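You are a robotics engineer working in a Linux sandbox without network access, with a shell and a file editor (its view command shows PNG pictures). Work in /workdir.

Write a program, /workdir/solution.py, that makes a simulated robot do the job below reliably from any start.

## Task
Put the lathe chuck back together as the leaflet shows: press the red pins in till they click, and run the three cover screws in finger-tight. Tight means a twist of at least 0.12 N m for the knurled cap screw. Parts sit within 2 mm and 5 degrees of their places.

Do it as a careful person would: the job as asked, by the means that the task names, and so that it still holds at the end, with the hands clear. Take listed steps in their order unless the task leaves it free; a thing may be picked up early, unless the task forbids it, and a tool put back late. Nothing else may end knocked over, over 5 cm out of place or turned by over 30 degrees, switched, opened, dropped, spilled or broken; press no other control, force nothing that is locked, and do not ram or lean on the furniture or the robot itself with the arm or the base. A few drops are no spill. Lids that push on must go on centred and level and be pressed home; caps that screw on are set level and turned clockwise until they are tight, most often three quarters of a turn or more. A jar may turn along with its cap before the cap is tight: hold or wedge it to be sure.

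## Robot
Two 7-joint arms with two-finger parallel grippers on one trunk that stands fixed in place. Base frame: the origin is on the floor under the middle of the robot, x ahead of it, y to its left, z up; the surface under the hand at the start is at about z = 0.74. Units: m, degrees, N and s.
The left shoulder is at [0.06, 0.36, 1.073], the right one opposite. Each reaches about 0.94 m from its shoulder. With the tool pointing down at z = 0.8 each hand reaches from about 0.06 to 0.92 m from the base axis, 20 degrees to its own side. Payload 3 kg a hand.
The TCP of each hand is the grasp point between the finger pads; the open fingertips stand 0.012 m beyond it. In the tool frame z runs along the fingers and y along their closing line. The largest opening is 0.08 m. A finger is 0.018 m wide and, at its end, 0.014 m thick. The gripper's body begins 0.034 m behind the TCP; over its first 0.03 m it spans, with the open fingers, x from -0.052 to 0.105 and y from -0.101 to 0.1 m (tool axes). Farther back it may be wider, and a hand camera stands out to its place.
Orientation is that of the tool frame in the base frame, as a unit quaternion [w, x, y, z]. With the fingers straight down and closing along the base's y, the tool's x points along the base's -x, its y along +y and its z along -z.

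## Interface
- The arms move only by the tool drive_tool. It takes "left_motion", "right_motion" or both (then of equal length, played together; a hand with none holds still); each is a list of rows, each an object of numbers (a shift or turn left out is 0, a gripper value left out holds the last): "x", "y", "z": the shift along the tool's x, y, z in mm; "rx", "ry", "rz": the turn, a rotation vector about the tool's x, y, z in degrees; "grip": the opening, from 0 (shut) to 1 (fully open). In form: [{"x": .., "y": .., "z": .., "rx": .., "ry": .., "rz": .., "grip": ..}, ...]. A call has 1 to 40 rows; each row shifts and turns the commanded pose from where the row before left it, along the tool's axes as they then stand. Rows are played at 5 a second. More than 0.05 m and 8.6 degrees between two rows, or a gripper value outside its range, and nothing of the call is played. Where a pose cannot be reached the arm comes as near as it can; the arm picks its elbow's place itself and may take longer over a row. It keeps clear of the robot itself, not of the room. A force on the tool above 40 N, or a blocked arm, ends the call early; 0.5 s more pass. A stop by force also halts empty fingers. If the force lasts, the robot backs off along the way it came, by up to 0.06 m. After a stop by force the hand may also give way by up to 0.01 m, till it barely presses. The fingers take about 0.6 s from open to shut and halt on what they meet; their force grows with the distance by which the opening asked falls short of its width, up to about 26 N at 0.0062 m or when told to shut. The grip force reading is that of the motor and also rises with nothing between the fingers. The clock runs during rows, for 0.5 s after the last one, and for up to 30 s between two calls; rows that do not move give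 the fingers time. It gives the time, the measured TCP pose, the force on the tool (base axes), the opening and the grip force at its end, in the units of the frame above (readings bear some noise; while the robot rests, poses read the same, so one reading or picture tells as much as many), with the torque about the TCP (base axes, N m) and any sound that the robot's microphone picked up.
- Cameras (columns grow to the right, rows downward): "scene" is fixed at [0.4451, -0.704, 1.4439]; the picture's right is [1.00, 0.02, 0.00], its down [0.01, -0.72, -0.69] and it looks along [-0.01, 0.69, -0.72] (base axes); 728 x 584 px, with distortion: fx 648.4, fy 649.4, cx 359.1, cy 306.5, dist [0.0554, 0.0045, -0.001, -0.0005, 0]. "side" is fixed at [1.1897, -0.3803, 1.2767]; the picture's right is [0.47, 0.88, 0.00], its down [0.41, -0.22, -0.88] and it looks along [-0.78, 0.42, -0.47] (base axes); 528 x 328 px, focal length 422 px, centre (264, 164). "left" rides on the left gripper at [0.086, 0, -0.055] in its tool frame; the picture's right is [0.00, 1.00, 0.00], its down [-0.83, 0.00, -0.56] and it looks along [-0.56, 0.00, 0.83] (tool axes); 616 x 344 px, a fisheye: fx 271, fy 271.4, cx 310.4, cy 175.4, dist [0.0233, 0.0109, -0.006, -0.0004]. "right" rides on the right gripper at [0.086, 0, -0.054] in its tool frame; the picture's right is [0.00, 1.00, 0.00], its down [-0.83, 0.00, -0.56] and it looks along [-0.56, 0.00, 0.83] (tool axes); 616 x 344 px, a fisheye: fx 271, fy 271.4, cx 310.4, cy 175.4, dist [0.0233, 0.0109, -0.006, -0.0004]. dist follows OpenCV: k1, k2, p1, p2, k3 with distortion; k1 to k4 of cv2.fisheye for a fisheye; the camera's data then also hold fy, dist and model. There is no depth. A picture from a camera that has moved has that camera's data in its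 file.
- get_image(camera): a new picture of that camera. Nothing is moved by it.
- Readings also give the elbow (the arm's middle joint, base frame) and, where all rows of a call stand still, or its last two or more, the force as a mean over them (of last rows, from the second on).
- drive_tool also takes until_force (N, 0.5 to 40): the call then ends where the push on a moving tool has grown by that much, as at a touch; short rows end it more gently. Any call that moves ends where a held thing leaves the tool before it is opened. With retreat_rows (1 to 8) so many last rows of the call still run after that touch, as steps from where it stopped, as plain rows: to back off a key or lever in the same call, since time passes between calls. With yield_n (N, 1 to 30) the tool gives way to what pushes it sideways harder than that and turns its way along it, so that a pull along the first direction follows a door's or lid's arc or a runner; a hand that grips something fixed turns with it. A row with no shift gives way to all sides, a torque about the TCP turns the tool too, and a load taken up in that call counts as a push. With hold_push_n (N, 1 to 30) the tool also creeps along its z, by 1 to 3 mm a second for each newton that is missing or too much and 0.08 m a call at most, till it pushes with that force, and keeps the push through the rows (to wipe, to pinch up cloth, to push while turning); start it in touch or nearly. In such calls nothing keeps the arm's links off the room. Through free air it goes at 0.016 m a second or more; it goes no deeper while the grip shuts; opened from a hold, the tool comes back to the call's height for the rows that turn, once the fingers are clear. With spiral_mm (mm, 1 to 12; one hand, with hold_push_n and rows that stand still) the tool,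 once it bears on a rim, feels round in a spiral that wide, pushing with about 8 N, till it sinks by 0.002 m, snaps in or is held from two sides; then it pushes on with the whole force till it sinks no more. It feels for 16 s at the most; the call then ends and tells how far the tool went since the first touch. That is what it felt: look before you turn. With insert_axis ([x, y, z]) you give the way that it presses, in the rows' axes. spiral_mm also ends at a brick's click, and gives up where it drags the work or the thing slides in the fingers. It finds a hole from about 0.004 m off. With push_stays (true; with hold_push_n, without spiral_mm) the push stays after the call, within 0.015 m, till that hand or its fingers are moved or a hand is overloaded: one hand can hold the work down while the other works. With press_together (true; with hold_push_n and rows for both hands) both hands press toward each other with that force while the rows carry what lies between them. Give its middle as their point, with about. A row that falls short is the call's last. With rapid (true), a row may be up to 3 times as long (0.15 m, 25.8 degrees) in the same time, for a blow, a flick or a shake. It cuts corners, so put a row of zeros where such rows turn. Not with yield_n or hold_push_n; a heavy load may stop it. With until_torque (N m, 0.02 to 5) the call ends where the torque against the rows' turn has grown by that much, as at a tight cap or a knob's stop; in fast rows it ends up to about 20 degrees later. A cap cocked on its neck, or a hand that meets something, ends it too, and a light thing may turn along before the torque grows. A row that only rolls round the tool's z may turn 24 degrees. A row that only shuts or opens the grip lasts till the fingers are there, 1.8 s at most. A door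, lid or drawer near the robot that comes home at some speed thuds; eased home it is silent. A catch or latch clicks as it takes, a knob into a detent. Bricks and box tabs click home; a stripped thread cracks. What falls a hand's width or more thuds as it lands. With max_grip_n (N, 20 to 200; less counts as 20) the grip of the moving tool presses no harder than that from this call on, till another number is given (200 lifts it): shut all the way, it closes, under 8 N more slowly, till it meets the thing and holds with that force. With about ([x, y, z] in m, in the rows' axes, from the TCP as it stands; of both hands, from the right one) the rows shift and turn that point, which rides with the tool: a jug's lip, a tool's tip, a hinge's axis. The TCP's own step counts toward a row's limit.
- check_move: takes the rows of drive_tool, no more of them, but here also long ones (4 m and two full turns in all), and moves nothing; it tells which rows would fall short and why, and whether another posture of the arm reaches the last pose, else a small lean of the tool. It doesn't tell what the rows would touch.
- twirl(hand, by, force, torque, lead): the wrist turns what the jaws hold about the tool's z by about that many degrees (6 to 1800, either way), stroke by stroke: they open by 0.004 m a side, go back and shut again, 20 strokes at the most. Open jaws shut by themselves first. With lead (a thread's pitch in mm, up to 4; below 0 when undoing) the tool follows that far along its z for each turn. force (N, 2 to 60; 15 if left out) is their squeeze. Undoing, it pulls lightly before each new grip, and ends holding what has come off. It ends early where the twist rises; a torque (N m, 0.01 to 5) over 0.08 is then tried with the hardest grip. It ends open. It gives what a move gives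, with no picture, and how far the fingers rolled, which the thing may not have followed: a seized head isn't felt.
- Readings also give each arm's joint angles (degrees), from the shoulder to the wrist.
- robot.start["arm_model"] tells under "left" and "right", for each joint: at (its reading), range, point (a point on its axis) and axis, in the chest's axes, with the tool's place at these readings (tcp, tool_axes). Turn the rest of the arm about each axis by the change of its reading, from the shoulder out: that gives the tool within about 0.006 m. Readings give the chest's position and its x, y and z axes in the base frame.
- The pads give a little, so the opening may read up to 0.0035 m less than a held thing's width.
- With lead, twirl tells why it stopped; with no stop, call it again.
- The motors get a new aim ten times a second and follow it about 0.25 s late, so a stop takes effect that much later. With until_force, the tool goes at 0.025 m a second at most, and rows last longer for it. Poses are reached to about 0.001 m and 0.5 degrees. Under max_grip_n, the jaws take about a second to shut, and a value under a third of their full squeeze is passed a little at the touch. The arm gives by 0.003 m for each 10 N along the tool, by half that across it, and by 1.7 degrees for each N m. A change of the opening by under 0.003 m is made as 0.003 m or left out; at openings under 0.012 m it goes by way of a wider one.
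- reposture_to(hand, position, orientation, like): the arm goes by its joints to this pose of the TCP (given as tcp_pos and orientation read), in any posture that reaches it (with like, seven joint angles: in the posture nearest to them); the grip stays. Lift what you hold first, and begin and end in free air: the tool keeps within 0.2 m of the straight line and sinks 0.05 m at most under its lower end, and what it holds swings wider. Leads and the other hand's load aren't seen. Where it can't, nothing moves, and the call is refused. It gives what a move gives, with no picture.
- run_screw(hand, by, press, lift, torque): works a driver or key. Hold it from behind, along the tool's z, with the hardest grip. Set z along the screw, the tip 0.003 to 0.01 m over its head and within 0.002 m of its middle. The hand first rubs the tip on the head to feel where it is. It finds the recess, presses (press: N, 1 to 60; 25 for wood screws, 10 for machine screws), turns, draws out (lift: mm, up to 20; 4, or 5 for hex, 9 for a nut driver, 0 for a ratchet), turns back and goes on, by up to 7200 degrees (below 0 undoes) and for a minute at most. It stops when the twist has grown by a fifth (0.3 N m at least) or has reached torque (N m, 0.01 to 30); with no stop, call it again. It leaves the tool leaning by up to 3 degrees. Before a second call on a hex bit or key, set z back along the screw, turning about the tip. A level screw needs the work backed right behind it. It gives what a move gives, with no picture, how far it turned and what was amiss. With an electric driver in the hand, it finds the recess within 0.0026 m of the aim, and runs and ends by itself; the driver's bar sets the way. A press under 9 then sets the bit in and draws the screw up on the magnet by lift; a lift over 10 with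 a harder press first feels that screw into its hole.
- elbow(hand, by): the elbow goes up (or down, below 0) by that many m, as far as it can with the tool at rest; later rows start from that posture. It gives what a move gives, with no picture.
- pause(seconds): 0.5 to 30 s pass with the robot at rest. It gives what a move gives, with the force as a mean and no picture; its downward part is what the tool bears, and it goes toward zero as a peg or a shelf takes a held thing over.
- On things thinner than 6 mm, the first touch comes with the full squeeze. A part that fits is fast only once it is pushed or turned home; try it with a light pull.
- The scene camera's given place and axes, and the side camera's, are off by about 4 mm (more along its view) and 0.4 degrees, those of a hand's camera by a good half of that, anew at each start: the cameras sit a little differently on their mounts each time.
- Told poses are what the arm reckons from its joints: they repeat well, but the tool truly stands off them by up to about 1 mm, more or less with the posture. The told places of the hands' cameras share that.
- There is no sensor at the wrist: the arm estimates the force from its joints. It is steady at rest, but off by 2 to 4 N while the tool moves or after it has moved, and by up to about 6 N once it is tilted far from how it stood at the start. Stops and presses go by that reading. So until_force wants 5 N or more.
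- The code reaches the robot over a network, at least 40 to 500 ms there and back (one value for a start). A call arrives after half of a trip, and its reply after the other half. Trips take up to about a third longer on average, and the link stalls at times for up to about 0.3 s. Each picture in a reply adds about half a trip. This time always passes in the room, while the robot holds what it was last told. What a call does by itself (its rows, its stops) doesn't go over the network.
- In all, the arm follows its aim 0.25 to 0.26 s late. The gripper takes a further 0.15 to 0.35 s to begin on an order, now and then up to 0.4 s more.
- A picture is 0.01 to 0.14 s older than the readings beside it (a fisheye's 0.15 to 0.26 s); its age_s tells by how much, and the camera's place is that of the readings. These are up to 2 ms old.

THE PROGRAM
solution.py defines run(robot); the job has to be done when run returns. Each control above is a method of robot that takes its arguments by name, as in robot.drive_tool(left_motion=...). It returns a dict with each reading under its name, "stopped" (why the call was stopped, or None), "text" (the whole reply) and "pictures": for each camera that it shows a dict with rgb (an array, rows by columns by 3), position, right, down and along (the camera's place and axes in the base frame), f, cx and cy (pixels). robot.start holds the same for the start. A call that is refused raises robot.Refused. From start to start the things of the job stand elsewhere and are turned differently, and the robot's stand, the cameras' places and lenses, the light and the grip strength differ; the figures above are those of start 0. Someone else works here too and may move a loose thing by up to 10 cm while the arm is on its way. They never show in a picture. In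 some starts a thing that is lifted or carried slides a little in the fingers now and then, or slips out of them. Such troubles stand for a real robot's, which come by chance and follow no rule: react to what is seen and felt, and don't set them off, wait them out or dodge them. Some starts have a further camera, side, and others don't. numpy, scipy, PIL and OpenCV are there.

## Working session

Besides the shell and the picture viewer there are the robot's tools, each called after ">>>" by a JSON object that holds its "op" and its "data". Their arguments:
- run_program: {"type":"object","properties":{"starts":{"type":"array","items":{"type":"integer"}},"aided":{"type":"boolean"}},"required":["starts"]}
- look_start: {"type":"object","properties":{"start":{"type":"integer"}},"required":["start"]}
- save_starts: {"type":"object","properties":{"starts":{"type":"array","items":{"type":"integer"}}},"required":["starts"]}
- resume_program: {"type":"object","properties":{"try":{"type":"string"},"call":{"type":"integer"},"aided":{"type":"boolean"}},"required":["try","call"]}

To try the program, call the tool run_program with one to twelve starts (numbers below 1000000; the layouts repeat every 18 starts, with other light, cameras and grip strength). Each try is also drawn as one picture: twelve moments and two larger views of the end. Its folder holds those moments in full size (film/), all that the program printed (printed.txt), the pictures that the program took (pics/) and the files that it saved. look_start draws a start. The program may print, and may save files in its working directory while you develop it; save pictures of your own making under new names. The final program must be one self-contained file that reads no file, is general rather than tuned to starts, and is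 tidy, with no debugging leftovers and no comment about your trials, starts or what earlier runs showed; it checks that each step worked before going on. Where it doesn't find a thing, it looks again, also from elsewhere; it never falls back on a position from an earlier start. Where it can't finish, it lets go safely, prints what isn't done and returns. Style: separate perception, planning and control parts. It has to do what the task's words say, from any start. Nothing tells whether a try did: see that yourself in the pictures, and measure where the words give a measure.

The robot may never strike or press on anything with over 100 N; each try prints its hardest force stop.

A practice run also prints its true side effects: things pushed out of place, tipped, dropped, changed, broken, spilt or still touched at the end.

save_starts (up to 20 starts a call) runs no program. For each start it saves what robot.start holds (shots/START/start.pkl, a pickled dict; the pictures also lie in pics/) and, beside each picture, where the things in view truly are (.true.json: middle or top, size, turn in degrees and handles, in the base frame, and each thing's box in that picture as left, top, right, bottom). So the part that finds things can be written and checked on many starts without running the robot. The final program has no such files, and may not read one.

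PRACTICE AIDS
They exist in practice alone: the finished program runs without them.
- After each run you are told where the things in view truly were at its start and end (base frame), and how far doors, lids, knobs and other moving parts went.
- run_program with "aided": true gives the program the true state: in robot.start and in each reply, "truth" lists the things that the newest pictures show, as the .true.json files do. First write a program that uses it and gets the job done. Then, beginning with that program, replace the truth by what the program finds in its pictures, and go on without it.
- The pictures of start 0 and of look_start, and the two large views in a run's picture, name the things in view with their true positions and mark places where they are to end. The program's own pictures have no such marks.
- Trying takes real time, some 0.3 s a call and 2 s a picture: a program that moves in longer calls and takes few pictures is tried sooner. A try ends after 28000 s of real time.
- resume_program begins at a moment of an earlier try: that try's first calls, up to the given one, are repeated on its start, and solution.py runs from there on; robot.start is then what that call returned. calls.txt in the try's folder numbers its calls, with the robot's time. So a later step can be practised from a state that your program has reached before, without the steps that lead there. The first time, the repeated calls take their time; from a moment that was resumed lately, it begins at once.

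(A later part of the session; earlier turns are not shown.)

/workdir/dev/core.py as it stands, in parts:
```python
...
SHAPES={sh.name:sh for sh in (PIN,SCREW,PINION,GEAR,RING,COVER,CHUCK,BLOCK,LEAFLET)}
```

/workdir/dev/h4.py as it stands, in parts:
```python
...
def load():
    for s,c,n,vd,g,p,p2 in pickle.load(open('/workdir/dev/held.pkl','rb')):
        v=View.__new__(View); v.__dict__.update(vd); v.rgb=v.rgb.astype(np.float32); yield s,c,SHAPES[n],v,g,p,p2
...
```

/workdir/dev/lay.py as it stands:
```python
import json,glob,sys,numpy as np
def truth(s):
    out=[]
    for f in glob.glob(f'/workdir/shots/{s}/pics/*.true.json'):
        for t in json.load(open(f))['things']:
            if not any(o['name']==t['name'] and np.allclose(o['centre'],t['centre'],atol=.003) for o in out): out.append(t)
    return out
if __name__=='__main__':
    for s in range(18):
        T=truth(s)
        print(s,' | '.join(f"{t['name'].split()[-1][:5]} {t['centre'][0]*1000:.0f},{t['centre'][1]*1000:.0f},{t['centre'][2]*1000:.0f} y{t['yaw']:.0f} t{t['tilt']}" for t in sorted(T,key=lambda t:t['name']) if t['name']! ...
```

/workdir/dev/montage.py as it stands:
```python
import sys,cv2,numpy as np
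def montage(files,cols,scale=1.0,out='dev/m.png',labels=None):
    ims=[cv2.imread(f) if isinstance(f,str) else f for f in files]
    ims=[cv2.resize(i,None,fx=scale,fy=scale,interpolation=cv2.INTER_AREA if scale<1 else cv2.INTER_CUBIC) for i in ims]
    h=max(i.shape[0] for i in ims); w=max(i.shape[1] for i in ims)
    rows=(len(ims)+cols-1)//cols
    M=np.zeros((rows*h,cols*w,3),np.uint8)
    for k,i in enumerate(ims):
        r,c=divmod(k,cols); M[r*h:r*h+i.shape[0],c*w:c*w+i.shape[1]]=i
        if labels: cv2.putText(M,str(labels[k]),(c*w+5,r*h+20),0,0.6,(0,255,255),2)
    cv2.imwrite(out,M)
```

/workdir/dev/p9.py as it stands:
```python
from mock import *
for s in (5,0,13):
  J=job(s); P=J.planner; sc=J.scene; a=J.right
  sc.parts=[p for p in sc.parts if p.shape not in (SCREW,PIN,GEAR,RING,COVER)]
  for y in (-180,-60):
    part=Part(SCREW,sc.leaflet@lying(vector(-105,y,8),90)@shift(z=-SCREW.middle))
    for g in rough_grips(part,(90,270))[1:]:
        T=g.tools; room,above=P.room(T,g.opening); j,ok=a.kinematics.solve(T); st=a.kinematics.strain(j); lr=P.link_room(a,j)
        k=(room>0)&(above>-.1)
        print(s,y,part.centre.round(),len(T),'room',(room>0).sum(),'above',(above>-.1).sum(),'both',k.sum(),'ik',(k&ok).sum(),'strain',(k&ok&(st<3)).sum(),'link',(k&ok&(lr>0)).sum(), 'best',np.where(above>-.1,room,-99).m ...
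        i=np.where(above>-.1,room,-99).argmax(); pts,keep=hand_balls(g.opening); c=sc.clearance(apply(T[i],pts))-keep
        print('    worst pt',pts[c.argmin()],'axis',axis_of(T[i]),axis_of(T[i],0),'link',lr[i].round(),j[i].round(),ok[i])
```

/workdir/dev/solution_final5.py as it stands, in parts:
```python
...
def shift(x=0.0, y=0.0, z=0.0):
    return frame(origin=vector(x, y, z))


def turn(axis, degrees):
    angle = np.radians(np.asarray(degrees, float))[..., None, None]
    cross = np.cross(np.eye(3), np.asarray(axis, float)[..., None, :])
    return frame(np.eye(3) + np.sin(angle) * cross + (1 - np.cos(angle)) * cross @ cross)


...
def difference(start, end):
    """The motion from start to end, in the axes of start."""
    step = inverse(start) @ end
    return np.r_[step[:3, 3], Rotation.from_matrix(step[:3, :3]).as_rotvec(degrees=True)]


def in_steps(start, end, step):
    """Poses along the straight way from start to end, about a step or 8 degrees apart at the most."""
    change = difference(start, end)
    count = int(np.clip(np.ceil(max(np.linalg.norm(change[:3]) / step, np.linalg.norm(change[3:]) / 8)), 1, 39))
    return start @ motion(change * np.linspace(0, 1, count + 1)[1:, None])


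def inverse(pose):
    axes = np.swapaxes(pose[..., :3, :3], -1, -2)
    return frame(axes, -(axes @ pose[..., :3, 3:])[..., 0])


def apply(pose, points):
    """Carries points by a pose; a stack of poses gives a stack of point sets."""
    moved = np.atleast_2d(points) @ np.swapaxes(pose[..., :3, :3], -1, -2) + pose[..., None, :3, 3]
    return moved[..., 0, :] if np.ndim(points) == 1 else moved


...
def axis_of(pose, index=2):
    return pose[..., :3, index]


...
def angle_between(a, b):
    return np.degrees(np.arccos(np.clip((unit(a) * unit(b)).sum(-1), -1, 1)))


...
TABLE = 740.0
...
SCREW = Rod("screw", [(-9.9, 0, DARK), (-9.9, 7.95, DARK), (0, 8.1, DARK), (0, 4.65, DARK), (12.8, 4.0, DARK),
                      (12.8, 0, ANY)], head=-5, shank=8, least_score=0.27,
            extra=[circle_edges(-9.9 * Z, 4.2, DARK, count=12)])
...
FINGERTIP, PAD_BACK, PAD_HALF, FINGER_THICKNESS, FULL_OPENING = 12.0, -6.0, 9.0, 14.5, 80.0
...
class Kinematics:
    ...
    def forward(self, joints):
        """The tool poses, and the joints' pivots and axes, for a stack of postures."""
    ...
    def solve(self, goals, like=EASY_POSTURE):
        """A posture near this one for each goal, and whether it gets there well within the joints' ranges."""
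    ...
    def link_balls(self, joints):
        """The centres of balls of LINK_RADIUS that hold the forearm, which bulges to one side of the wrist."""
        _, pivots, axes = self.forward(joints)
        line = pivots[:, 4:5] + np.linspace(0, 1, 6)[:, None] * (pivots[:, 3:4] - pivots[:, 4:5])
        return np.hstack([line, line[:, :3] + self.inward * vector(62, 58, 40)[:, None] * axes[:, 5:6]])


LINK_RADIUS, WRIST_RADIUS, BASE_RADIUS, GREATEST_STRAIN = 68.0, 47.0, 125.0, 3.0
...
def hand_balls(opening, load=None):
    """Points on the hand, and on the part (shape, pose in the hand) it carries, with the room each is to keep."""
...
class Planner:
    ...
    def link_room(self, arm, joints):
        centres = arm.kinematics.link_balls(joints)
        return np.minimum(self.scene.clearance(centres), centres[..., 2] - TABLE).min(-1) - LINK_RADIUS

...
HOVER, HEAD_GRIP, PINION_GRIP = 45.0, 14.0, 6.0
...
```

```bash
cd /workdir && grep -n "def plan_meeting" -A42 src/g_grasps.py; grep -n "def locate_offered" -A25 src/e_close.py; grep -n "def locate_held" -A22 src/e_close.py; sed -n 1,60p src/g_grasps.py; cat dev/tail.py; cat dev/probe_head.py
```

```text
217:def plan_meeting(planner, holder, towards):
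218-    """The pose in which one hand offers the head of its pin or screw, and the pose, in that part's frame,
219-    in which the other hand takes it with its fingers crossed to the first one's."""
220-    scene, taker = planner.scene, holder.other
221-    x, y, z, yaw, flip = combinations(np.arange(380, 660, 45), holder.sign * np.arange(-90, 231, 40),
222-                                      (810, 850, 890, 950), (-20, 0, 20), (90, 270))
223-    spots = vector(x, y, z)
224-    cost = (level_distance(spots, towards) + level_distance(spots, place(holder.tool)) / 3 + 3 * (z - 810)) / 150
225-    cost += 6 * ramp(level_distance(spots, place(scene.chuck)), 150, 80) + (scene.support(spots) > TABLE)
226-    cost += np.abs(yaw) / 40
227-    offers, takes = downward(spots, 90 * holder.sign + yaw, -45), shift(z=-HEAD_GRIP) @ turn(Z, flip)
228-    for batch in np.array_split(np.argsort(cost), 10):
229-        taking = offers[batch] @ holder.load[1] @ takes[batch]
230-        total = cost[batch] + planner.costs(holder, offers[batch], 25, wish=35)[0]
231-        total += (planner.costs(taker, taking, 25, wish=35)[0] + planner.costs(taker, taking @ shift(z=-70), 25)[0]) / 2
232-        if np.isfinite(total).any():
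233-            return offers[batch[total.argmin()]], takes[batch[total.argmin()]]
234-    raise Setback("the hands find no place to meet")
235-
236-
237-def plan_stroke(planner, arm, seat):
238-    """The yaw at which the hand begins each clockwise stroke on a screw, and how far the stroke goes."""
239-    yaws = -np.arange(0, 360, 12)
240-    tools = downward(place(seat.pose(planner.scene.chuck)) + (HEAD_GRIP + 2) * Z, yaws)
241-    cost, joints = planner.costs(arm, tools, seat.release_opening)
242-    low, high = arm.kinematics.limits[6]
243-    ease = np.where(np.isfinite(cost), np.minimum(joints[:, 6] - low, high - joints[:, 6]) - 30, -1)
244-    for length in range(240, 47, -24):
245-        least = np.min([np.roll(ease, -step) for step in range(length // 12 + 1)], 0)
246-        if least.max() > 0:
247-            return yaws[least.argmax()], length
248-    raise Setback("there is no room to turn the screw")
249-
250-
158:def locate_offered(shape, view, pose, holder):
159-    """The pose of a pin or screw that the other hand holds out."""
160-    return locate_gripped(shape, view, pose, holder, (0.8, 0.8, 0.8, 2.5, 2.5, 2.5), (-3, 0, 3))
161-
162-
163-def locate_held(shape, view, held):
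164-    """The pose of a part in the frame of the tool that holds it, and whose camera this is."""
165-    view, play = view.from_tool(), (0.5, 0.3, 0.5, 1, 1.5, 1.5)
166-    fit = locate_gripped(shape, view, held, frame(), play, [0])
167-    return best_fit(shape, [view], fit.pose @ turn(Z, np.arange(-18, 19, 3)), play, 3) if shape is COVER else fit
168-
169-
163:def locate_held(shape, view, held):
164-    """The pose of a part in the frame of the tool that holds it, and whose camera this is."""
165-    view, play = view.from_tool(), (0.5, 0.3, 0.5, 1, 1.5, 1.5)
166-    fit = locate_gripped(shape, view, held, frame(), play, [0])
167-    return best_fit(shape, [view], fit.pose @ turn(Z, np.arange(-18, 19, 3)), play, 3) if shape is COVER else fit
168-
169-
# ======================================================================================================
# Planning: how parts are taken, passed on and put in their places
# ======================================================================================================

HOVER, HEAD_GRIP, PINION_GRIP = 45.0, 14.0, 6.0
TIGHT = 0.125  # N m

# Tool poses that close from `opening` on a part `width` wide (None if unknown), and how awkward each one is.
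Grips = namedtuple("Grips", "tools width opening cost")
Grasp = namedtuple("Grasp", "arm tool width opening direct")


class Seat:
    """A place in the chuck, at an angle round it, and the part that has been set into it."""

    def __init__(self, shape, angle=0):
        self.shape, self.angle, self.part, self.arm, self.done = shape, angle, None, None, False

    def pose(self, chuck, short=0.0):
        """The part's pose when it is home, or short of that by so much."""
        if isinstance(self.shape, Disc):
            return chuck @ upright((self.shape.seat + short) * Z, self.angle)
        if self.shape is PINION:
            home = lying(PINION_HOME * heading(self.angle) - BORE_DEPTH * Z, self.angle + 180)
        else:
            home = lying(HOLE_CIRCLE * heading(self.angle) + (self.shape is SCREW) * EAR_TOP * Z, self.angle, -90)
        return chuck @ home @ shift(z=-short)

    def fingertips(self, chuck, height, yaw):
        """The tool's pose with its fingertips this far over where the head of the pin or screw is to end."""
        return downward(place(self.pose(chuck, height)) + (FINGERTIP - self.shape.back) * Z, yaw)

    def in_line(self, part, chuck):
        off = inverse(self.pose(chuck)) @ part.pose
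        return level_distance(place(off), 0) < 2.5 and angle_between(axis_of(off), Z) < 8

    def holds(self, part, chuck):
        """Whether the part is in this seat, if not yet home."""
        return self.in_line(part, chuck) and abs(difference(self.pose(chuck), part.pose)[2]) < self.let_go + 3

    @property
    def entry(self):
        """How far short of home the part is lined up with its place."""
        if isinstance(self.shape, Disc):
            return 14 - self.shape.seat
        return self.shape.tip + (RIM_RADIUS - PINION_HOME + 6 if self.shape is PINION else 6)

    @property
    def let_go(self):
        """How far short of home the fingers let go of it."""
        return {PINION: 14.0, PIN: 5.0, SCREW: 6.7}.get(self.shape, 0.0)

    @property
    def release_opening(self):
        return self.shape.width + 7

    @property
    def rolls(self):
        """The turns about its own axis with which the part may go in."""
        return {COVER: PIN_ANGLES, PINION: (0, -7, 7, -13, 13)}.get(self.shape, tuple(range(0, 360, 30)))


# ---- development hooks (not in the final program) ----
import pickle as _pk, time as _time, traceback as _tb
_REC={'views':[],'fits':[]}; _LOG=[]; _DEPTH=[0]; _LINK=[None]
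np.set_printoptions(precision=2,suppress=True,linewidth=200)
def log(*a):
    t=_LINK[0].reply.get('time',0) if _LINK[0] else 0
    _LOG.append('%6.1f '%t+' '.join(str(round(float(x),2)) if isinstance(x,(float,np.floating)) else str(x) for x in a))
def _flush():
    open('log.txt','w').write('\n'.join(_LOG)+'\n'); _pk.dump(_REC,open('rec.pkl','wb'))
_N=[0]
_call=Link.call
def _lcall(self,tool,**kw):
    _LINK[0]=self; _N[0]+=1
    try: r=_call(self,tool,**kw)
    except Setback as e: log('#%d'%_N[0],'REFUSED',tool,kw if tool!='drive_tool' else '',e); raise
    side=kw.get('hand') or ('left' if 'left_motion' in kw else 'right'); rows=kw.get(side+'_motion',[])
    opt={k:v for k,v in kw.items() if k not in ('left_motion','right_motion','hand','position','orientation','like','insert_axis')}
    import re
    extra=[re.sub(r'stopped in row (\d+) \(\w+ hand\): the (force on the tool changed|torque).*',r'STOP\1',l)[:200] for l in r['text'].split('\n') if l and not l.startswith(('left_','right_','time','chest','left joints','right joints','stops so far'))]
    log(' #%d'%_N[0],side[0],'J' if tool!='drive_tool' else 'g' if 'grip' in rows[0] else 'm%d'%len(rows),np.round(1000*np.array(r[side+'_tcp_pos']),1),'F',np.round(r[side+'_force'],1),'w',1000*r[side+'_width'],np.round(r[side+'_joint angles']).astype(int) if tool!='drive_tool' else 'j7 %d'%r[side+'_joint angles'][6],' '.join('%s=%s'%(k[-6:],v) for k,v in opt.items()),' | '.join(extra))
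    return r
Link.call=_lcall
_TRUTH=[None]
def _look(self):
    r=self.link.robot.get_image(camera=self.side); _TRUTH[0]=r.get('truth')
    v=View(r['pictures'][self.side],self.tool,self.mount,self.opening); _REC['views'][-1]['load']=self.load and (self.load[0].name,self.load[1]); return v
Arm.look=_look
_View=View.__init__
def _vinit(self,picture,tool,mount,opening):
    _View(self,picture,tool,mount,opening); _N[0]+=1; self.id=len(_REC['views'])
    _REC['views'].append(dict(call=_N[0],tool=tool,opening=opening,told=np.array([picture[k] for k in ('right','down','along','position')]),truth=_TRUTH[0]))
View.__init__=_vinit
def _wrapfit(fn):
    def f(shape,views,guess,spread,*a,**k):
        _DEPTH[0]+=1
        try: r=fn(shape,views,guess,spread,*a,**k)
        finally: _DEPTH[0]-=1
        if _DEPTH[0]==0:
            g=np.array(guess); one=g if g.ndim==2 else None
            _REC['fits'].append(dict(fn=fn.__name__,shape=shape.name,views=[(v.id,v.tool,v.mount,v.opening) for v in views],guess=g,spread=spread,a=a,k=k,pose=r.pose,score=r.score))
            log('FIT%d'%(len(_REC['fits'])-1),shape.name,'pics',[_REC['views'][v.id]['call'] for v in views],'at',place(r.pose),'axis',axis_of(r.pose),'score',r.score,'moved' if one is not None else '',difference(one,r.pose) if one is not None else '')
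        return r
    return f
fit_shape=_wrapfit(fit_shape); best_fit=_wrapfit(best_fit)
_sb=Setback.__init__
def _sbinit(self,*a): _sb(self,*a); log('SETBACK',*a)
Setback.__init__=_sbinit
_run=run
def run(robot):
    t=_time.process_time()
    try: _run(robot)
    except Exception: log(_tb.format_exc()); print(_tb.format_exc()[-900:])
    finally:
        _flush(); print('cpu %.0f'%(_time.process_time()-t),'calls',_N[0],'pics',len(_REC['views']))
_hh=Job.head_height
def _height(self,arm,seat,yaw):
    h=_hh(self,arm,seat,yaw); log('NOTE height',h); return h
Job.head_height=_height
_rel=Arm.release
def _release(self,o):
    t=_rel(self,o)
    if sys._getframe(1).f_code.co_name=='tighten': log('NOTE twist',t,sys._getframe(1).f_locals['length'])
    return t
import sys
Arm.release=_release
_lw=Planner.low_way
def _lowway(self,arm,goal):
    t=_time.process_time(); w=_lw(self,arm,goal)
    log('CARRY',arm.load[0].name,'to',place(goal),'n',len(w),'z',np.array([p[2,3] for p in w[::4]]).round().astype(int),'cpu',_time.process_time()-t); return w
Planner.low_way=_lowway
_ir=Link.in_reach
def _inreach(self,**m):
    ok=_ir(self,**m)
    if not ok: log('CARRY NOT IN REACH',self.robot.check_move(**m)['text'][:400].replace('\n',' | '))
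    return ok
Link.in_reach=_inreach
_rp=Arm.reposture
def _reposture(self,pose,joints):
    a=self.joints; room=self.planner.leg_room(self,a,joints); _rp(self,pose,joints)
    log('LEG room',room,'with true end',self.planner.leg_room(self,a,self.joints),'off like',np.abs(self.joints-joints).max())
Arm.reposture=_reposture
import numpy as np
np.set_printoptions(suppress=True)
from scipy.spatial.transform import Rotation as R
def show(tag,r):
    extra=[l[:110] for l in r['text'].split('\n') if l and not l.startswith(('left','right','time','chest','stops so'))]
    print('%-10s t%.1f'%(tag,r['time']),np.round(1000*np.array(r['left_tcp_pos']),1),'F',r['left_force'],'T',r['left_ft_torque'],'w',r['left_width'],' | '.join(extra))
    return r
def go(robot,tag,rows,**k): return show(tag,robot.drive_tool(left_motion=rows,**k))
def z(r): return 1000*r['left_tcp_pos'][2]
def shift_base(r,v,n=1):
    w,x,y,zz=r['left_orientation']; t=R.from_quat([x,y,zz,w]).inv().apply(v)/n
    return [dict(zip('xyz',map(float,t)))]*n
```

```bash
cd /workdir && cat dev/core.py; cat dev/mock.py | head -120; cat dev/p4.py; grep -n "def in_steps" -A12 src/a_geometry.py; grep -n "def locate_gripped" -A22 src/e_close.py
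```

```text
"""Loads src/*.py into one namespace for offline tests."""
import glob,json,sys,time
sys.path.insert(0,'/workdir/dev')
for _f in sorted(glob.glob('/workdir/src/*.py')): exec(compile(open(_f).read(),_f,'exec'))
from montage import montage
from lay import truth
np.set_printoptions(precision=2,suppress=True,linewidth=200)
def told_camera_pose(picture):
    u, _, v = np.linalg.svd(np.array([picture["right"], picture["down"], picture["along"]], float).T)
    return frame(u @ v, 1000 * np.array(picture["position"]))
def pic(f):
    d=json.load(open(f[:-4]+'.json')); d['rgb']=cv2.imread(f)[...,::-1].copy(); return d
import pickle,functools
@functools.cache
def start_of(s): return pickle.load(open(f'/workdir/shots/{s}/start.pkl','rb'))
@functools.cache
def told_mount(s,h):
    st=start_of(s); q=st[h+'_orientation']; T=frame(Rotation.from_quat([*q[1:],q[0]]).as_matrix(),1000*np.array(st[h+'_tcp_pos']))
    return inverse(T)@told_camera_pose(st['pictures'][h])
@functools.cache
def true_mount(s,h): return calibrate_mount([view(f'/workdir/shots/{s}/pics/000_{h}.png',cal=False)]).pose
def view(f,opening=80.,cal=True):
    import re
    s=int(re.search(r'(?:shots/|_start)(\d+)/',f).group(1)); h='left' if 'left' in f.split('/')[-1] else 'right'; p=pic(f)
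    v=View(p,told_camera_pose(p)@inverse(told_mount(s,h)),true_mount(s,h) if cal else told_mount(s,h),opening); v.file=f; return v
COL={0:(255,255,255),1:(0,255,255),2:(255,0,255),3:(255,255,0),4:(0,0,255),5:(0,255,0),6:(0,128,255)}
def overlay(v,items,size=360,margin=12,gamma=.75,box=None):
    """items: (shape,pose) list; crops around the first"""
    pts=[];cols=[]
    for k,(sh,po) in enumerate(items):
        e=sh.outline(apply(inverse(po),place(v.pose))); P=apply(po,e.point); ok=v.sees(P); px=v.project(P)[ok]
        if k==0 and box is None:
            if not len(px): px=np.array([v.centre])
            c=(px.min(0)+px.max(0))/2; h=(px.max(0)-px.min(0)).max()/2+margin; box=(c,h)
        pts+=list(px); cols+=[(200,200,200) if a==b else COL[max(a,b) if min(a,b)==0 else a] for a,b in zip(e.inside[ok],e.outside[ok])]
    c,h=box; s=size/(2*h); M=np.array([[s,0,size/2-s*c[0]],[0,s,size/2-s*c[1]]])
    im=cv2.imread(v.file) if hasattr(v,'file') else v.rgb[...,::-1]
    im=cv2.warpAffine((255*(im/255.)**gamma).astype(np.uint8),M,(size,size),flags=cv2.INTER_CUBIC)
    for p,k in zip(pts,cols): cv2.circle(im,tuple(int(x) for x in np.round((M@np.r_[p,1])*16)),20,k,-1,cv2.LINE_AA,4)
    return im
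def rim_report(shape,items,reach=3):
    """items: (view,pose). Per (z,r) circle: least-squares dz, dr."""
    G={}
    for v,po in items:
        m=match_edges(shape,po,v,reach)
        if not m: continue
        rad=unit(m.point*[1,1,0]); e=lambda d:((v.project(apply(po,m.point+d))-m.pixel)*m.normal).sum(1)
        e0=e(0); J=np.stack([e(.1*Z)-e0,e(.1*rad)-e0],1)*10
        for p,j,r,w in zip(m.point,J,e0,m.weight):
            k=(round(p[2],2),round(np.hypot(*p[:2]),2))
            if any(abs(k[0]-z)<.01 and abs(k[1]-q)<.01 for z,q in zip(shape.z,shape.r)): G.setdefault(k,[]).append((*j,r,w))
    for k,a in sorted(G.items()):
        a=np.array(a); x=np.zeros(2)
        for _ in range(8):
            w=a[:,3]/(1+((a[:,:2]@x+a[:,2])/.7)**2); x=-np.linalg.solve((a[:,:2].T*w)@a[:,:2]+.05*np.eye(2),(a[:,:2].T*w)@a[:,2])
        print('  ',shape.name,(float(k[0]),float(k[1])),'->',np.array(k)+x,'n',len(a),'w',round(a[:,3].mean(),2))
class Run:
    def __init__(s,d):
        s.d=glob.glob(f'/workdir/runs/{d}*')[0] if not d.startswith('/') else d; s.rec=pickle.load(open(s.d+'/rec.pkl','rb'))
        s.files=[f for f in sorted(glob.glob(s.d+'/pics/*.png'),key=lambda f:int(f.split('/')[-1].split('_')[0])) if not f.split('/')[-1].startswith('000')]
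        s.m={}; s.start=int(s.d.split('start')[-1].split('_')[0])
    def side(s,i): return 'left' if 'left' in s.files[i].split('/')[-1] else 'right'
    def view(s,i,mount=None,tool=None,opening='rec'):
        r=s.rec['views'][i]; v=View(pic(s.files[i]),r['tool'] if tool is None else tool,s.mount(s.side(i)) if mount is None else mount,r['opening'] if opening=='rec' else opening); v.file=s.files[i]; return v
    def mount(s,side):
        if side not in s.m: s.m[side]=calibrate_mount([s.view(i,CAMERA_MOUNT) for i in [i for i in range(len(s.rec['views'])) if s.side(i)==side][:2]]).pose
        return s.m[side]
    def fit(s,k):
        f=s.rec['fits'][k]; return SHAPES[f['shape']],[s.view(i,m,t,o) for i,t,m,o in f['views']],f
SHAPES={sh.name:sh for sh in (PIN,SCREW,PINION,GEAR,RING,COVER,CHUCK,BLOCK,LEAFLET)}
from core import *
import os
class FakeRobot:
    class Refused(Exception): pass
    def __init__(s,st): s.start=st
def chucks():
    f='/workdir/dev/chucks.pkl'
    if not os.path.exists(f):
        C={}
        for s in range(18):
            V=[view(f'/workdir/shots/{s}/pics/000_{h}.png') for h in ('left','right')]; sc=Scene()
            sc.leaflet=find_leaflet(V,Chart(V,sc,TABLE)); p=find_chuck(V,sc); C[s]=None if p is None else np.round(place(p)); print(s,C[s],None if p is None else yaw_of(p))
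        pickle.dump(C,open(f,'wb'))
    return pickle.load(open(f,'rb'))
def put(arm,pose,opening=80.):
    r=arm.link.reply; x,y,z,w=Rotation.from_matrix(pose[:3,:3]).as_quat(); r[arm.side+'_tcp_pos']=place(pose)/1000; r[arm.side+'_orientation']=[w,x,y,z]
    r[arm.side+'_joint angles']=arm.kinematics.solve(pose[None])[0][0]; r[arm.side+'_width']=opening/1000
def job(s,seed=0):
    rng=np.random.default_rng(seed+s); J=Job(FakeRobot(dict(start_of(s)))); sc=J.scene; c=chucks()[s%18]
    sc.chuck=upright(vector(20+50*round((c[0]-20)/50),50*round(c[1]/50),810)); T=truth(s); sc.back_wall=sc.chuck[0,3]+445
    for t in T:
        c=1000*np.array(t['centre']); n=t['name']
        if n=='leaflet': sc.leaflet=upright(vector(*c[:2],740),t['yaw']+90)
        if n=='parts block': sc.block=upright(vector(*c[:2],740),t['yaw']+90)
    if sc.leaflet is None: sc.leaflet=upright(vector(900,150,740))
    sc.parts=[Part(PINION,p) for p in cradles(sc.block)]
    for t in T:
        c=1000*np.array(t['centre']); n=t['name']
        for k,sh in (('gear',GEAR),('ring',RING),('cover',COVER)):
            if k in n: sc.parts.append(Part(sh,upright(vector(*c[:2],740),t['yaw'])))
        for k,sh in (('retaining',PIN),('screw',SCREW)):
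            if k in n:
                best=None
                for yaw in rng.permutation([0,90,180,270]):
                    p=lying(c,t['yaw']+yaw,t['tilt']-90)@shift(z=-sh.middle); pts=apply(p,np.vstack([r.point for r in sh.rims])); room=sc.clearance(pts).min()
                    if best is None or min(room,0)>best[0]: best=(min(room,0),p)
                sc.parts.append(Part(sh,settled(sc,sh,best[1])))
    g=Chart.GRID[::4,::4].reshape(-1,3)+TABLE*Z; g=g[(g[:,0]>290)&(g[:,0]<900)&(abs(g[:,1])<520)]; sc.free_table=g[sc.clearance(g+7*Z)>45]
    for a in J.arms: a.chuck=sc.chuck; put(a,downward(vector(400,470*a.sign,1050),180)); a.parked=True
    return J
if __name__=='__main__': print(chucks())
from mock import *
LOG=[]
def travel(a,goal):
    if a.load:
        t=time.time(); w=J.planner.low_way(a,goal); t=time.time()-t
        if w:
            w=np.array(w); low=apply(w@a.load[1],a.load[0].skin)[...,2].min(1)-TABLE
            LOG.append('%s:n%d,h%d/%d,t%.1f'%(a.load[0].name[-3:],len(w),low.mean(),low.max(),t)); put(a,goal,a.opening); return
        LOG.append('%s:NONE'%a.load[0].name[-3:])
    st=J.planner.route(a,goal,[])[1]; put(a,goal,a.opening); N.append(len(st))
for s in map(int,sys.argv[1:]):
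    J=job(s,int(os.environ.get('SEED',0))); P=J.planner; sc=J.scene; out=[]; t00=time.time()
    for seat in J.seats:
        t0=time.time(); N=[]; msg=''; part=sc.easiest(seat.shape)
        try:
            for a in J.arms: a.load=None; put(a,downward(vector(400,470*a.sign,1050),180))
            arm=J.left if part.centre[1]>(150 if seat.shape in (PIN,SCREW) else 0) else J.right
            for k in range(4):
                V=[]
                for _ in range(2):
                    put(arm,arm.tool,80); t=P.viewpoints(arm,part.centre,V,(190,240) if isinstance(part.shape,Disc) else (140,180,230),[part])[0]; travel(arm,t); V.append(namedtuple('V','pose')(t@arm.mount))
                g=plan_grasp(P,[arm,arm.other],part,seat)
                if g.arm is not arm: msg+='!'; travel(arm,downward(vector(400,470*arm.sign,1050),180)); arm=g.arm
                put(arm,arm.tool,g.opening); travel(arm,raised(g.tool,HOVER)); put(arm,raised(g.tool,15),g.width or 18); arm.load=part.shape,inverse(g.tool)@part.pose; sc.parts.remove(part)
                msg+=arm.side[0]+("" if g.width else "?")+('' if abs(angle_between(axis_of(g.tool),-Z))<1 else '%d'%angle_between(axis_of(g.tool),-Z))
                if g.direct: break
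                t=plan_set_down(P,arm); travel(arm,raised(t,CARRY_HEIGHT)); part=Part(part.shape,t@arm.load[1]); msg+='v%d'%(90-angle_between(axis_of(part.pose),Z)); part.pose=lying(vector(*apply(part.pose,part.shape.head*Z)[:2],TABLE+part.shape.radius),yaw_of(part.pose,2))@shift(z=-part.shape.head) if isinstance(part.shape,Rod) else part.pose; arm.load=None; sc.parts.append(part)
            else: raise Setback('never direct')
            if seat.shape in (PIN,SCREW):
                offer,take=plan_meeting(P,arm,place(seat.pose(sc.chuck))); travel(arm,offer); msg+='z%d'%offer[2,3]; tk=arm.other; put(tk,tk.tool,24); T=offer@arm.load[1]@take; travel(tk,T@shift(z=-70)); put(tk,T,15)
                tk.load=seat.shape,shift(z=HEAD_GRIP); arm.load=None; put(arm,offer@shift(z=-50),22); travel(arm,downward(vector(400,470*arm.sign,1050),180)); arm=tk
            if seat.shape is SCREW:
                yaw,stroke=plan_stroke(P,arm,seat); roll=yaw_of(seat.pose(arm.chuck))-yaw; msg+='s%d'%stroke
            else:
                c=placing_costs(P,arm,seat,arm.load[1][None])[0]
                if not np.isfinite(c).any(): raise Setback('no placing')
                roll=seat.rolls[c.argmin()]
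            T=seat.pose(arm.chuck,seat.entry+5)@turn(Z,roll)@inverse(arm.load[1]); travel(arm,T)
            if seat.shape is SCREW and abs(wrap(yaw_of(T)-yaw))>1: msg+='YAW%d'%wrap(yaw_of(T)-yaw)
            put(arm,raised(T,25),seat.release_opening); arm.load=None; sc.parts.append(Part(seat.shape,seat.pose(sc.chuck),True)); travel(arm,downward(vector(400,470*arm.sign,1050),180))
        except Setback as e:
            msg+=' [%s %s at %s]'%(seat.angle,e,np.round(part.centre))
            if part in sc.parts: sc.parts.remove(part)
        out.append(msg+('*' if N and max(N)>1 else ''))
    print(s,' '.join(out),'t%.0f'%(time.time()-t00),'\n    ',' '.join(LOG),flush=True); LOG.clear()
76:def in_steps(start, end, step):
77-    """Poses along the straight way from start to end, about a step or 8 degrees apart at the most."""
78-    change = difference(start, end)
79-    count = int(np.clip(np.ceil(max(np.linalg.norm(change[:3]) / step, np.linalg.norm(change[3:]) / 8)), 1, 39))
80-    return start @ motion(change * np.linspace(0, 1, count + 1)[1:, None])
81-
82-
83-def inverse(pose):
84-    axes = np.swapaxes(pose[..., :3, :3], -1, -2)
85-    return frame(axes, -(axes @ pose[..., :3, 3:])[..., 0])
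86-
87-
88-def apply(pose, points):
144:def locate_gripped(shape, view, pose, holder, play, across):
145-    """A part between the pads of the tool `holder`: within `play` of this pose, unless it has plainly slid out
146-    (or across, by so much) or drooped."""
147-    pads = holder @ shift(z=FINGERTIP / 2)
148-    pivot, lever = inverse(pose) @ pads, apply(inverse(pads) @ pose, shape.middle * Z)[0]
149-    kept = fit_shape(shape, [view], pose, play, (5, 3, 2, 1.5, 1.2), pivot)
150-    x, z, droop = combinations(across, (0, 2, 4, 6, 8), np.arange(0, min(2 * abs(lever), 14) + 1, 7) * -np.sign(lever))
151-    guesses = pads @ shift(x, 0, z) @ turn(Y, droop) @ inverse(pads) @ pose
152-    spread = np.maximum(play, (0, 0, 1.5, 0, min(abs(lever), 4), 0))
153-    slid = max((fit_shape(shape, [view], guess, spread, (3, 2, 1.2, 1.2), pivot) for guess in guesses),
154-               key=lambda fit: fit.evidence)
155-    return slid if slid.evidence > 1.35 * kept.evidence else kept
156-
157-
158-def locate_offered(shape, view, pose, holder):
159-    """The pose of a pin or screw that the other hand holds out."""
160-    return locate_gripped(shape, view, pose, holder, (0.8, 0.8, 0.8, 2.5, 2.5, 2.5), (-3, 0, 3))
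161-
162-
163-def locate_held(shape, view, held):
164-    """The pose of a part in the frame of the tool that holds it, and whose camera this is."""
165-    view, play = view.from_tool(), (0.5, 0.3, 0.5, 1, 1.5, 1.5)
166-    fit = locate_gripped(shape, view, held, frame(), play, [0])
```

```bash
cd /workdir/dev && sed -e "s|put(tk,T,15)|probe(tk,arm,offer,take); put(tk,T,15)|" p4.py > p9.py && python - <<'E'
s=open('/workdir/dev/p9.py').read()
s=s.replace("for s in map(int","""def comps(arm,goal):
    self=J.planner
    joints=arm.kinematics.solve(in_steps(arm.tool,goal,15),like=arm.joints)[0]
    tools = arm.kinematics.forward(joints)[0]
    room, above = self.room(tools, arm.opening, load=arm.load)
    other, hand = arm.other, apply(tools, hand_balls(arm.opening)[0][::2])
    to_hand = cKDTree(apply(other.tool, hand_balls(other.opening)[0])).query(hand)[0].min()
    to_links = cKDTree(other.kinematics.link_balls(other.joints[None])[0]).query(hand)[0].min() - LINK_RADIUS
    return np.round([room.min(), above.min() - 15, self.link_room(arm, joints).min(), to_hand - 10, to_links]).astype(int)
def probe(tk,h,offer,take):
    pads=offer@shift(z=FINGERTIP/2); line=[]
    for d in (-30,-20,-10,0,10,20,30):
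        off=pads@turn(Y,d)@inverse(pads)@offer@h.load[1]
        line.append(str(d)+':'+str(comps(tk,off@take@shift(z=-14))).replace('  ',' '))
    print('   ',h.load[0].name[-3:],'z%d'%offer[2,3],'tilt %d'%angle_between(axis_of(offer@h.load[1]@take),-Z),' '.join(line))
for s in map(int""")
open('/workdir/dev/p9.py','w').write(s)
E
nproc; for s in 0 2 4 7 11 16; do timeout 400 python p9.py $s > /tmp/p9_$s.txt 2>&1 & done; wait; cat /tmp/p9_*.txt | grep -v ":n" | cut -c1-260
```

```text
2
    pin z810 tilt 45 -30:[ 45 69 132 -6  3] -20:[ 41 63 132 -8  9] -10:[ 33 49 132 -6 25] 0:[ 28 27 132  4 46] 10:[ 15  6 132 14 52] 20:[ 2 -14 103 15 55] 30:[ -7 -33 72 15 58]
    pin z810 tilt 45 -30:[ 54 69 132 -6  5] -20:[ 46 63 132 -8 10] -10:[ 40 49 132 -6 28] 0:[ 35 27 132  4 48] 10:[ 19  6 123 14 54] 20:[ 6 -14 94 15 57] 30:[ -6 -33 67 15 60]
    pin z810 tilt 45 -30:[ 66 69 132 -6 -8] -20:[ 65 63 132 -8  7] -10:[ 60 49 132 -6 24] 0:[ 53 27 132  4 44] 10:[ 29  6 132 14 48] 20:[ 10 -14 90 15 51] 30:[ -4 -33 62 15 54]
    rew z810 tilt 45 -30:[ 48 69 132 -8 -31] -20:[ 39 64 132 -10 -7] -10:[ 33 50 132 -4 23] 0:[ 29 29 132 -1 42] 10:[ 15  7 132 11 48] 20:[ 1 -13 81 14 53] 30:[ -8 -31 60 15 55]
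    rew z850 tilt 45 -30:[ 99 109 132 -8 -31] -20:[103 104 132 -10 -6] -10:[ 87 90 132 -4 23] 0:[ 66 69 132 -1 42] 10:[ 44 47 132 11 48] 20:[ 24 27 132 14 53] 30:[ 9  9 132 15 55]
    rew z810 tilt 45 -30:[ 43 69 132 -6  2] -20:[ 39 64 132 -10  7] -10:[ 32 50 132 -6 23] 0:[ 28 29 132  2 44] 10:[ 16  7 132 12 50] 20:[ 3 -13 104 14 54] 30:[ -6 -31 74 15 56]
0 l !r !l !l !l rv0rz810 rz810 rz810 l lv0lz810s240 !lz850s240 rz810s240 t269 
    pin z810 tilt 45 -30:[ 46 69 132 -6 -3] -20:[ 44 63 132 -8  9] -10:[ 39 49 132 -6 24] 0:[ 34 27 132  4 44] 10:[ 23  6 119 14 48] 20:[ 10 -14 94 15 51] 30:[ 1 -33 71 15 54]
    pin z810 tilt 45 -30:[ 53 69 132 -10 -30] -20:[ 47 63 132 -8 -5] -10:[ 41 49 132 -4 25] 0:[ 36 27 132  1 44] 10:[ 18  6 124 12 50] 20:[ 9 -14 90 15 53] 30:[ -6 -33 56 15 57]
    pin z810 tilt 45 -30:[ 42 69 132 -6 -9] -20:[ 40 63 132 -8  5] -10:[36 49 84 -6 24] 0:[31 27 58 4 44] 10:[ 3 6 27 14 48] 20:[ -9 -14 -10 15 51] 30:[-14 -32 -66 15 54]
    rew z810 tilt 45 -30:[ 40 69 132 -6 -10] -20:[ 36 64 132 -10  4] -10:[35 50 85 -6 22] 0:[29 29 60 2 42] 10:[ 2 7 14 12 46] 20:[ -9 -13 -24 14 50] 30:[-13 -30 -72 14 52]
    rew z810 tilt 45 -30:[ 40 69 132 -6 -10] -20:[ 36 64 132 -10  4] -10:[35 50 85 -6 22] 0:[29 29 60 2 42] 10:[ 2 7 14 12 46] 20:[ -9 -13 -24 14 50] 30:[-13 -30 -72 14 52]
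    rew z810 tilt 45 -30:[ 40 69 132 -6 -10] -20:[ 36 64 132 -10  4] -10:[35 50 85 -6 22] 0:[29 29 60 2 42] 10:[ 2 7 14 12 46] 20:[ -9 -13 -24 14 50] 30:[-13 -30 -72 14 52]
11 l l r r r rz810 !lz810 r?v0rz810 l rv0rz810s240 rz810s240 rv0rz810s240 t306 
    pin z850 tilt 45 -30:[ 77 109 132 -6 -4] -20:[ 69 103 132 -8  9] -10:[ 53 89 132 -6 24] 0:[ 41 67 132  4 44] 10:[ 34 46 132 14 48] 20:[ 30 26 127 15 51] 30:[15 7 98 15 54]
    pin z810 tilt 45 -30:[ 66 69 132 -10 -28] -20:[ 57 63 132 -8 -4] -10:[ 52 49 132 -4 26] 0:[ 41 27 132  1 44] 10:[ 29  6 132 12 51] 20:[ 20 -14 132 15 54] 30:[ 16 -33 108 15 58]
    pin z810 tilt 45 -30:[ 64 69 132 -6 -23] -20:[ 62 63 132 -8 -4] -10:[ 52 49 132 -6 26] 0:[ 42 27 132  4 44] 10:[ 31  6 132 14 49] 20:[ 23 -14 132 15 51] 30:[ 20 -33 132 15 55]
    rew z850 tilt 45 -30:[ 91 109 132 -6  9] -20:[ 89 104 132 -10 18] -10:[ 87 90 132 -6 37] 0:[ 83 69 132  2 54] 10:[ 79 47 132 12 63] 20:[ 75 27 132 14 68] 30:[ 70  9 132 15 70]
    rew z810 tilt 45 -30:[ 65 69 132 -6 -25] -20:[ 58 64 132 -10 -6] -10:[ 48 50 132 -6 24] 0:[ 38 29 132  2 42] 10:[ 28  7 132 12 47] 20:[ 21 -13 132 14 51] 30:[ 20 -31 120 15 53]
    rew z850 tilt 45 -30:[ 73 109 132 -6 -5] -20:[ 63 104 132 -10  7] -10:[ 49 90 132 -6 22] 0:[ 39 69 132  2 42] 10:[ 34 47 132 12 46] 20:[ 30 27 128 14 50] 30:[17 9 99 15 52]
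16 !r l r r r r?18v0rz850 !lz810 r?34v27rz810 l rv0rz850s240 r?34v0rz810s240 rz850s240 t332 
    pin z850 tilt 45 -30:[ 68 109 132 -6  2] -20:[ 65 103 132 -8  8] -10:[ 54 89 132 -6 24] 0:[ 42 67 132  4 45] 10:[ 32 46 132 14 50] 20:[ 27 26 118 15 53] 30:[20 7 89 15 56]
    pin z810 tilt 45 -30:[ 66 69 132 -6 -23] -20:[ 57 63 132 -8 -4] -10:[ 52 49 132 -6 26] 0:[ 36 27 132  4 44] 10:[ 22  6 132 14 48] 20:[ 11 -14 132 15 51] 30:[ 9 -33 108 15 54]
    pin z810 tilt 45 -30:[ 39 69 132 -6 -23] -20:[ 37 63 132 -8 -4] -10:[ 32 49 132 -6 26] 0:[ 28 27 132  4 44] 10:[ 6  6 132 14 48] 20:[-11 -14 132 15 51] 30:[-13 -33 80 15 54]
    rew z810 tilt 45 -30:[ 63 69 132 -6 -24] -20:[ 55 64 132 -10 -6] -10:[ 48 50 132 -6 24] 0:[ 37 29 132  2 42] 10:[ 24  7 132 12 46] 20:[ 11 -13 132 14 50] 30:[ 9 -31 110 15 53]
    rew z810 tilt 45 -30:[ 63 69 132 -6 -24] -20:[ 55 64 132 -10 -6] -10:[ 48 50 132 -6 24] 0:[ 37 29 132  2 42] 10:[ 26  7 132 12 46] 20:[ 18 -13 132 14 50] 30:[ 16 -31 110 15 53]
    rew z810 tilt 45 -30:[ 37 69 132 -6 -24] -20:[ 33 64 132 -10 -6] -10:[ 30 50 132 -6 24] 0:[ 26 29 132  2 42] 10:[ 5  7 132 12 46] 20:[-11 -13 132 14 50] 30:[-13 -31 82 15 52]
2 l l r r r r?v0rz850 rz810 r34v0rz810 l rz810s240 rz810s240 rz810s240 t274 
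    pin z810 tilt 45 -30:[ 63 69 132 -6 -22] -20:[ 56 63 132 -8 -4] -10:[ 51 49 132 -6 25] 0:[ 34 27 132  4 44] 10:[ 25  6 132 14 48] 20:[ 19 -14 132 15 51] 30:[ 17 -33 102 15 54]
    pin z810 tilt 45 -30:[ 63 69 132 -6 -22] -20:[ 56 63 132 -8 -4] -10:[ 51 49 132 -6 25] 0:[ 34 27 132  4 44] 10:[ 25  6 132 14 48] 20:[ 19 -14 132 15 51] 30:[ 17 -33 102 15 54]
    pin z810 tilt 45 -30:[ 56 69 132 -6 -23] -20:[ 54 63 132 -8 -4] -10:[ 47 49 132 -6 26] 0:[ 35 27 132  4 44] 10:[ 21  6 132 14 48] 20:[ 18 -14 132 15 51] 30:[ 12 -33 92 15 54]
    rew z810 tilt 45 -30:[ 68 69 132 -6 -23] -20:[ 60 64 132 -10 -6] -10:[ 50 50 132 -6 23] 0:[ 40 29 132  2 42] 10:[ 30  7 132 12 46] 20:[ 23 -13 132 14 50] 30:[ 22 -31 120 15 52]
    rew z810 tilt 45 -30:[ 68 69 132 -6 -23] -20:[ 60 64 132 -10 -6] -10:[ 50 50 132 -6 23] 0:[ 40 29 132  2 42] 10:[ 30  7 132 12 46] 20:[ 23 -13 132 14 50] 30:[ 22 -31 120 15 52]
    rew z850 tilt 45 -30:[ 50 109 132 -6  1] -20:[ 48 104 132 -10  6] -10:[ 46 90 132 -6 22] 0:[ 36 69 132  2 43] 10:[ 27 47 122 12 47] 20:[13 27 99 14 51] 30:[ 1 9 72 15 53]
4 l r r r r rz810 rz810 rz810 l rz810s240 r?v0rz810s240 rz850s240 t245 
    pin z810 tilt 45 -30:[ 35 69 132 -10 -30] -20:[ 34 63 132 -8 -5] -10:[ 30 49 129 -4 25] 0:[ 26 27 124  1 44] 10:[ 15  6 100 12 50] 20:[ -1 -14 65 15 53] 30:[-12 -33 32 15 57]
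    pin z810 tilt 45 -30:[ 38 69 132 -10 -30] -20:[ 37 63 132 -8 -5] -10:[ 33 49 131 -4 25] 0:[ 30 27 126  1 44] 10:[ 17  6 107 12 50] 20:[ 1 -14 73 15 53] 30:[-19 -33 40 15 57]
    pin z810 tilt 45 -30:[ 30 69 129 -6 -8] -20:[ 29 63 132 -8  7] -10:[ 25 49 132 -6 24] 0:[ 22 27 132  4 44] 10:[ 13  6 111 14 48] 20:[ 1 -14 79 15 51] 30:[ -5 -33 51 15 54]
    rew z810 tilt 45 -30:[ 30 69 129 -6 -9] -20:[ 29 64 132 -10  5] -10:[ 25 50 132 -6 22] 0:[ 23 29 132  2 42] 10:[ 14  7 112 12 46] 20:[ 0 -13 80 14 50] 30:[ -6 -31 51 15 52]
    rew z810 tilt 45 -30:[ 30 69 129 -6 -9] -20:[ 29 64 132 -10  5] -10:[ 25 50 132 -6 22] 0:[ 23 29 132  2 42] 10:[ 19  7 112 12 46] 20:[ 13 -13 80 14 50] 30:[ 2 -31 51 15 52]
    rew z810 tilt 45 -30:[ 30 69 129 -6 -9] -20:[ 29 64 132 -10  5] -10:[ 25 50 132 -6 22] 0:[ 23 29 132  2 42] 10:[ 19  7 112 12 46] 20:[ 13 -13 80 14 50] 30:[ 2 -31 51 15 52]
7 l l r !l r !l18v0lz810 !l?v0lz810 r6v0rz810 l15 r?v0rz810s240 rv0rz810s240 rz810s240 t326 
```

```bash
cd /workdir/dev && cat > ho.py <<'E'
from core import *
out=[]
for f in sorted(glob.glob('/workdir/runs/0[2-4]*/rec.pkl')):
    try: rec=pickle.load(open(f,'rb'))
    except Exception as e: continue
    seen=set()
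    for ft in rec['fits']:
        if ft['fn']!='fit_shape' or ft['shape'] not in ('red pin','screw') or len(ft['views'])!=1 or tuple(ft['spread'])!=(0.8,0.8,0.8,2.5,2.5,2.5): continue
        vid,tool,mount,op=ft['views'][0]
        if len(ft['a'])<2: continue
        holder=ft['guess']@ft['a'][1]@shift(z=-FINGERTIP/2)
        sh=SHAPES[ft['shape']]
        same=[g for g in rec['fits'] if len(g['views'])==1 and g['views'][0][0]==vid]
        pose=ft['pose']
        takes=[pose@shift(z=-HEAD_GRIP)@turn(Z,a) for a in (90,270)]
        T=min(takes,key=lambda t:np.linalg.norm(difference(tool,t)[3:]))
        hp=apply(holder,hand_balls(sh.width)[0]); 
        d=[cKDTree(hp).query(apply(T@shift(z=-k),hand_balls(sh.width+8)[0][::2]))[0].min() for k in (22,14,0)]
        ab=(apply(T@shift(z=-14),hand_balls(24)[0])[:,2]-TABLE-hand_balls(24)[1]).min()
        out.append((angle_between(axis_of(T),axis_of(holder)),*d,ab,sh is SCREW))
o=np.array(out); print(len(o))
for k,n in enumerate(['angle','gap22','gap14','gap0','above']): print(n,np.percentile(o[:,k],[0,1,5,25,50,75,95,99,100]))
print(o[np.argsort(o[:,2])[:14]]); print(o[np.argsort(o[:,4])[:8]])
E
timeout 500 python ho.py
```

```text
351
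angle [ 86.21  88.17  88.95  90.09  90.83  91.42  92.84  93.67 102.47]
gap22 [12.34 12.9  14.22 16.06 17.48 19.55 21.06 23.79 30.76]
gap14 [ 8.41  8.98 10.38 12.23 14.2  16.29 17.62 20.33 24.37]
gap0 [ 4.74  6.51  7.6   8.79  9.84 10.45 11.21 11.79 12.18]
above [ 33.01  38.6   40.24  80.35 117.77 121.25 124.51 126.34 129.14]
[[ 89.58  12.63   8.41   7.6   84.85   1.  ]
 [ 89.06  12.34   8.51   6.72  45.33   1.  ]
 [ 89.95  13.51   8.84   8.51  84.3    1.  ]
 [ 90.03  13.21   8.88   8.18  83.56   1.  ]
 [ 89.86  13.47   9.07   8.37  84.05   1.  ]
 [ 90.03  13.45   9.23   8.03  83.59   1.  ]
 [ 88.96  13.28   9.27   7.63 126.64   1.  ]
 [ 86.97  12.45   9.48   4.97  89.46   0.  ]
 [ 90.28  13.41   9.5    8.17  82.64   1.  ]
 [ 86.97  12.61   9.65   4.99  89.37   0.  ]
 [ 90.75  14.4    9.68   9.13 121.74   1.  ]
 [ 89.61  14.16   9.69   8.57 124.98   1.  ]
 [ 90.29  13.94   9.72   8.47  42.47   1.  ]
 [ 90.81  14.28  10.04   9.17 121.03   1.  ]]
[[93.69 23.67 20.21 10.69 33.01  0.  ]
 [93.44 23.29 19.89 10.7  33.5   0.  ]
 [91.86 21.4  18.17 10.86 36.69  0.  ]
 [91.16 19.13 16.32  9.79 38.59  0.  ]
 [91.67 19.66 16.57 10.23 38.61  0.  ]
 [91.73 15.54 11.35  9.93 38.67  1.  ]
 [91.87 16.06 11.81 10.19 38.69  1.  ]
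 [91.24 18.35 14.98 10.12 38.98  1.  ]]
```

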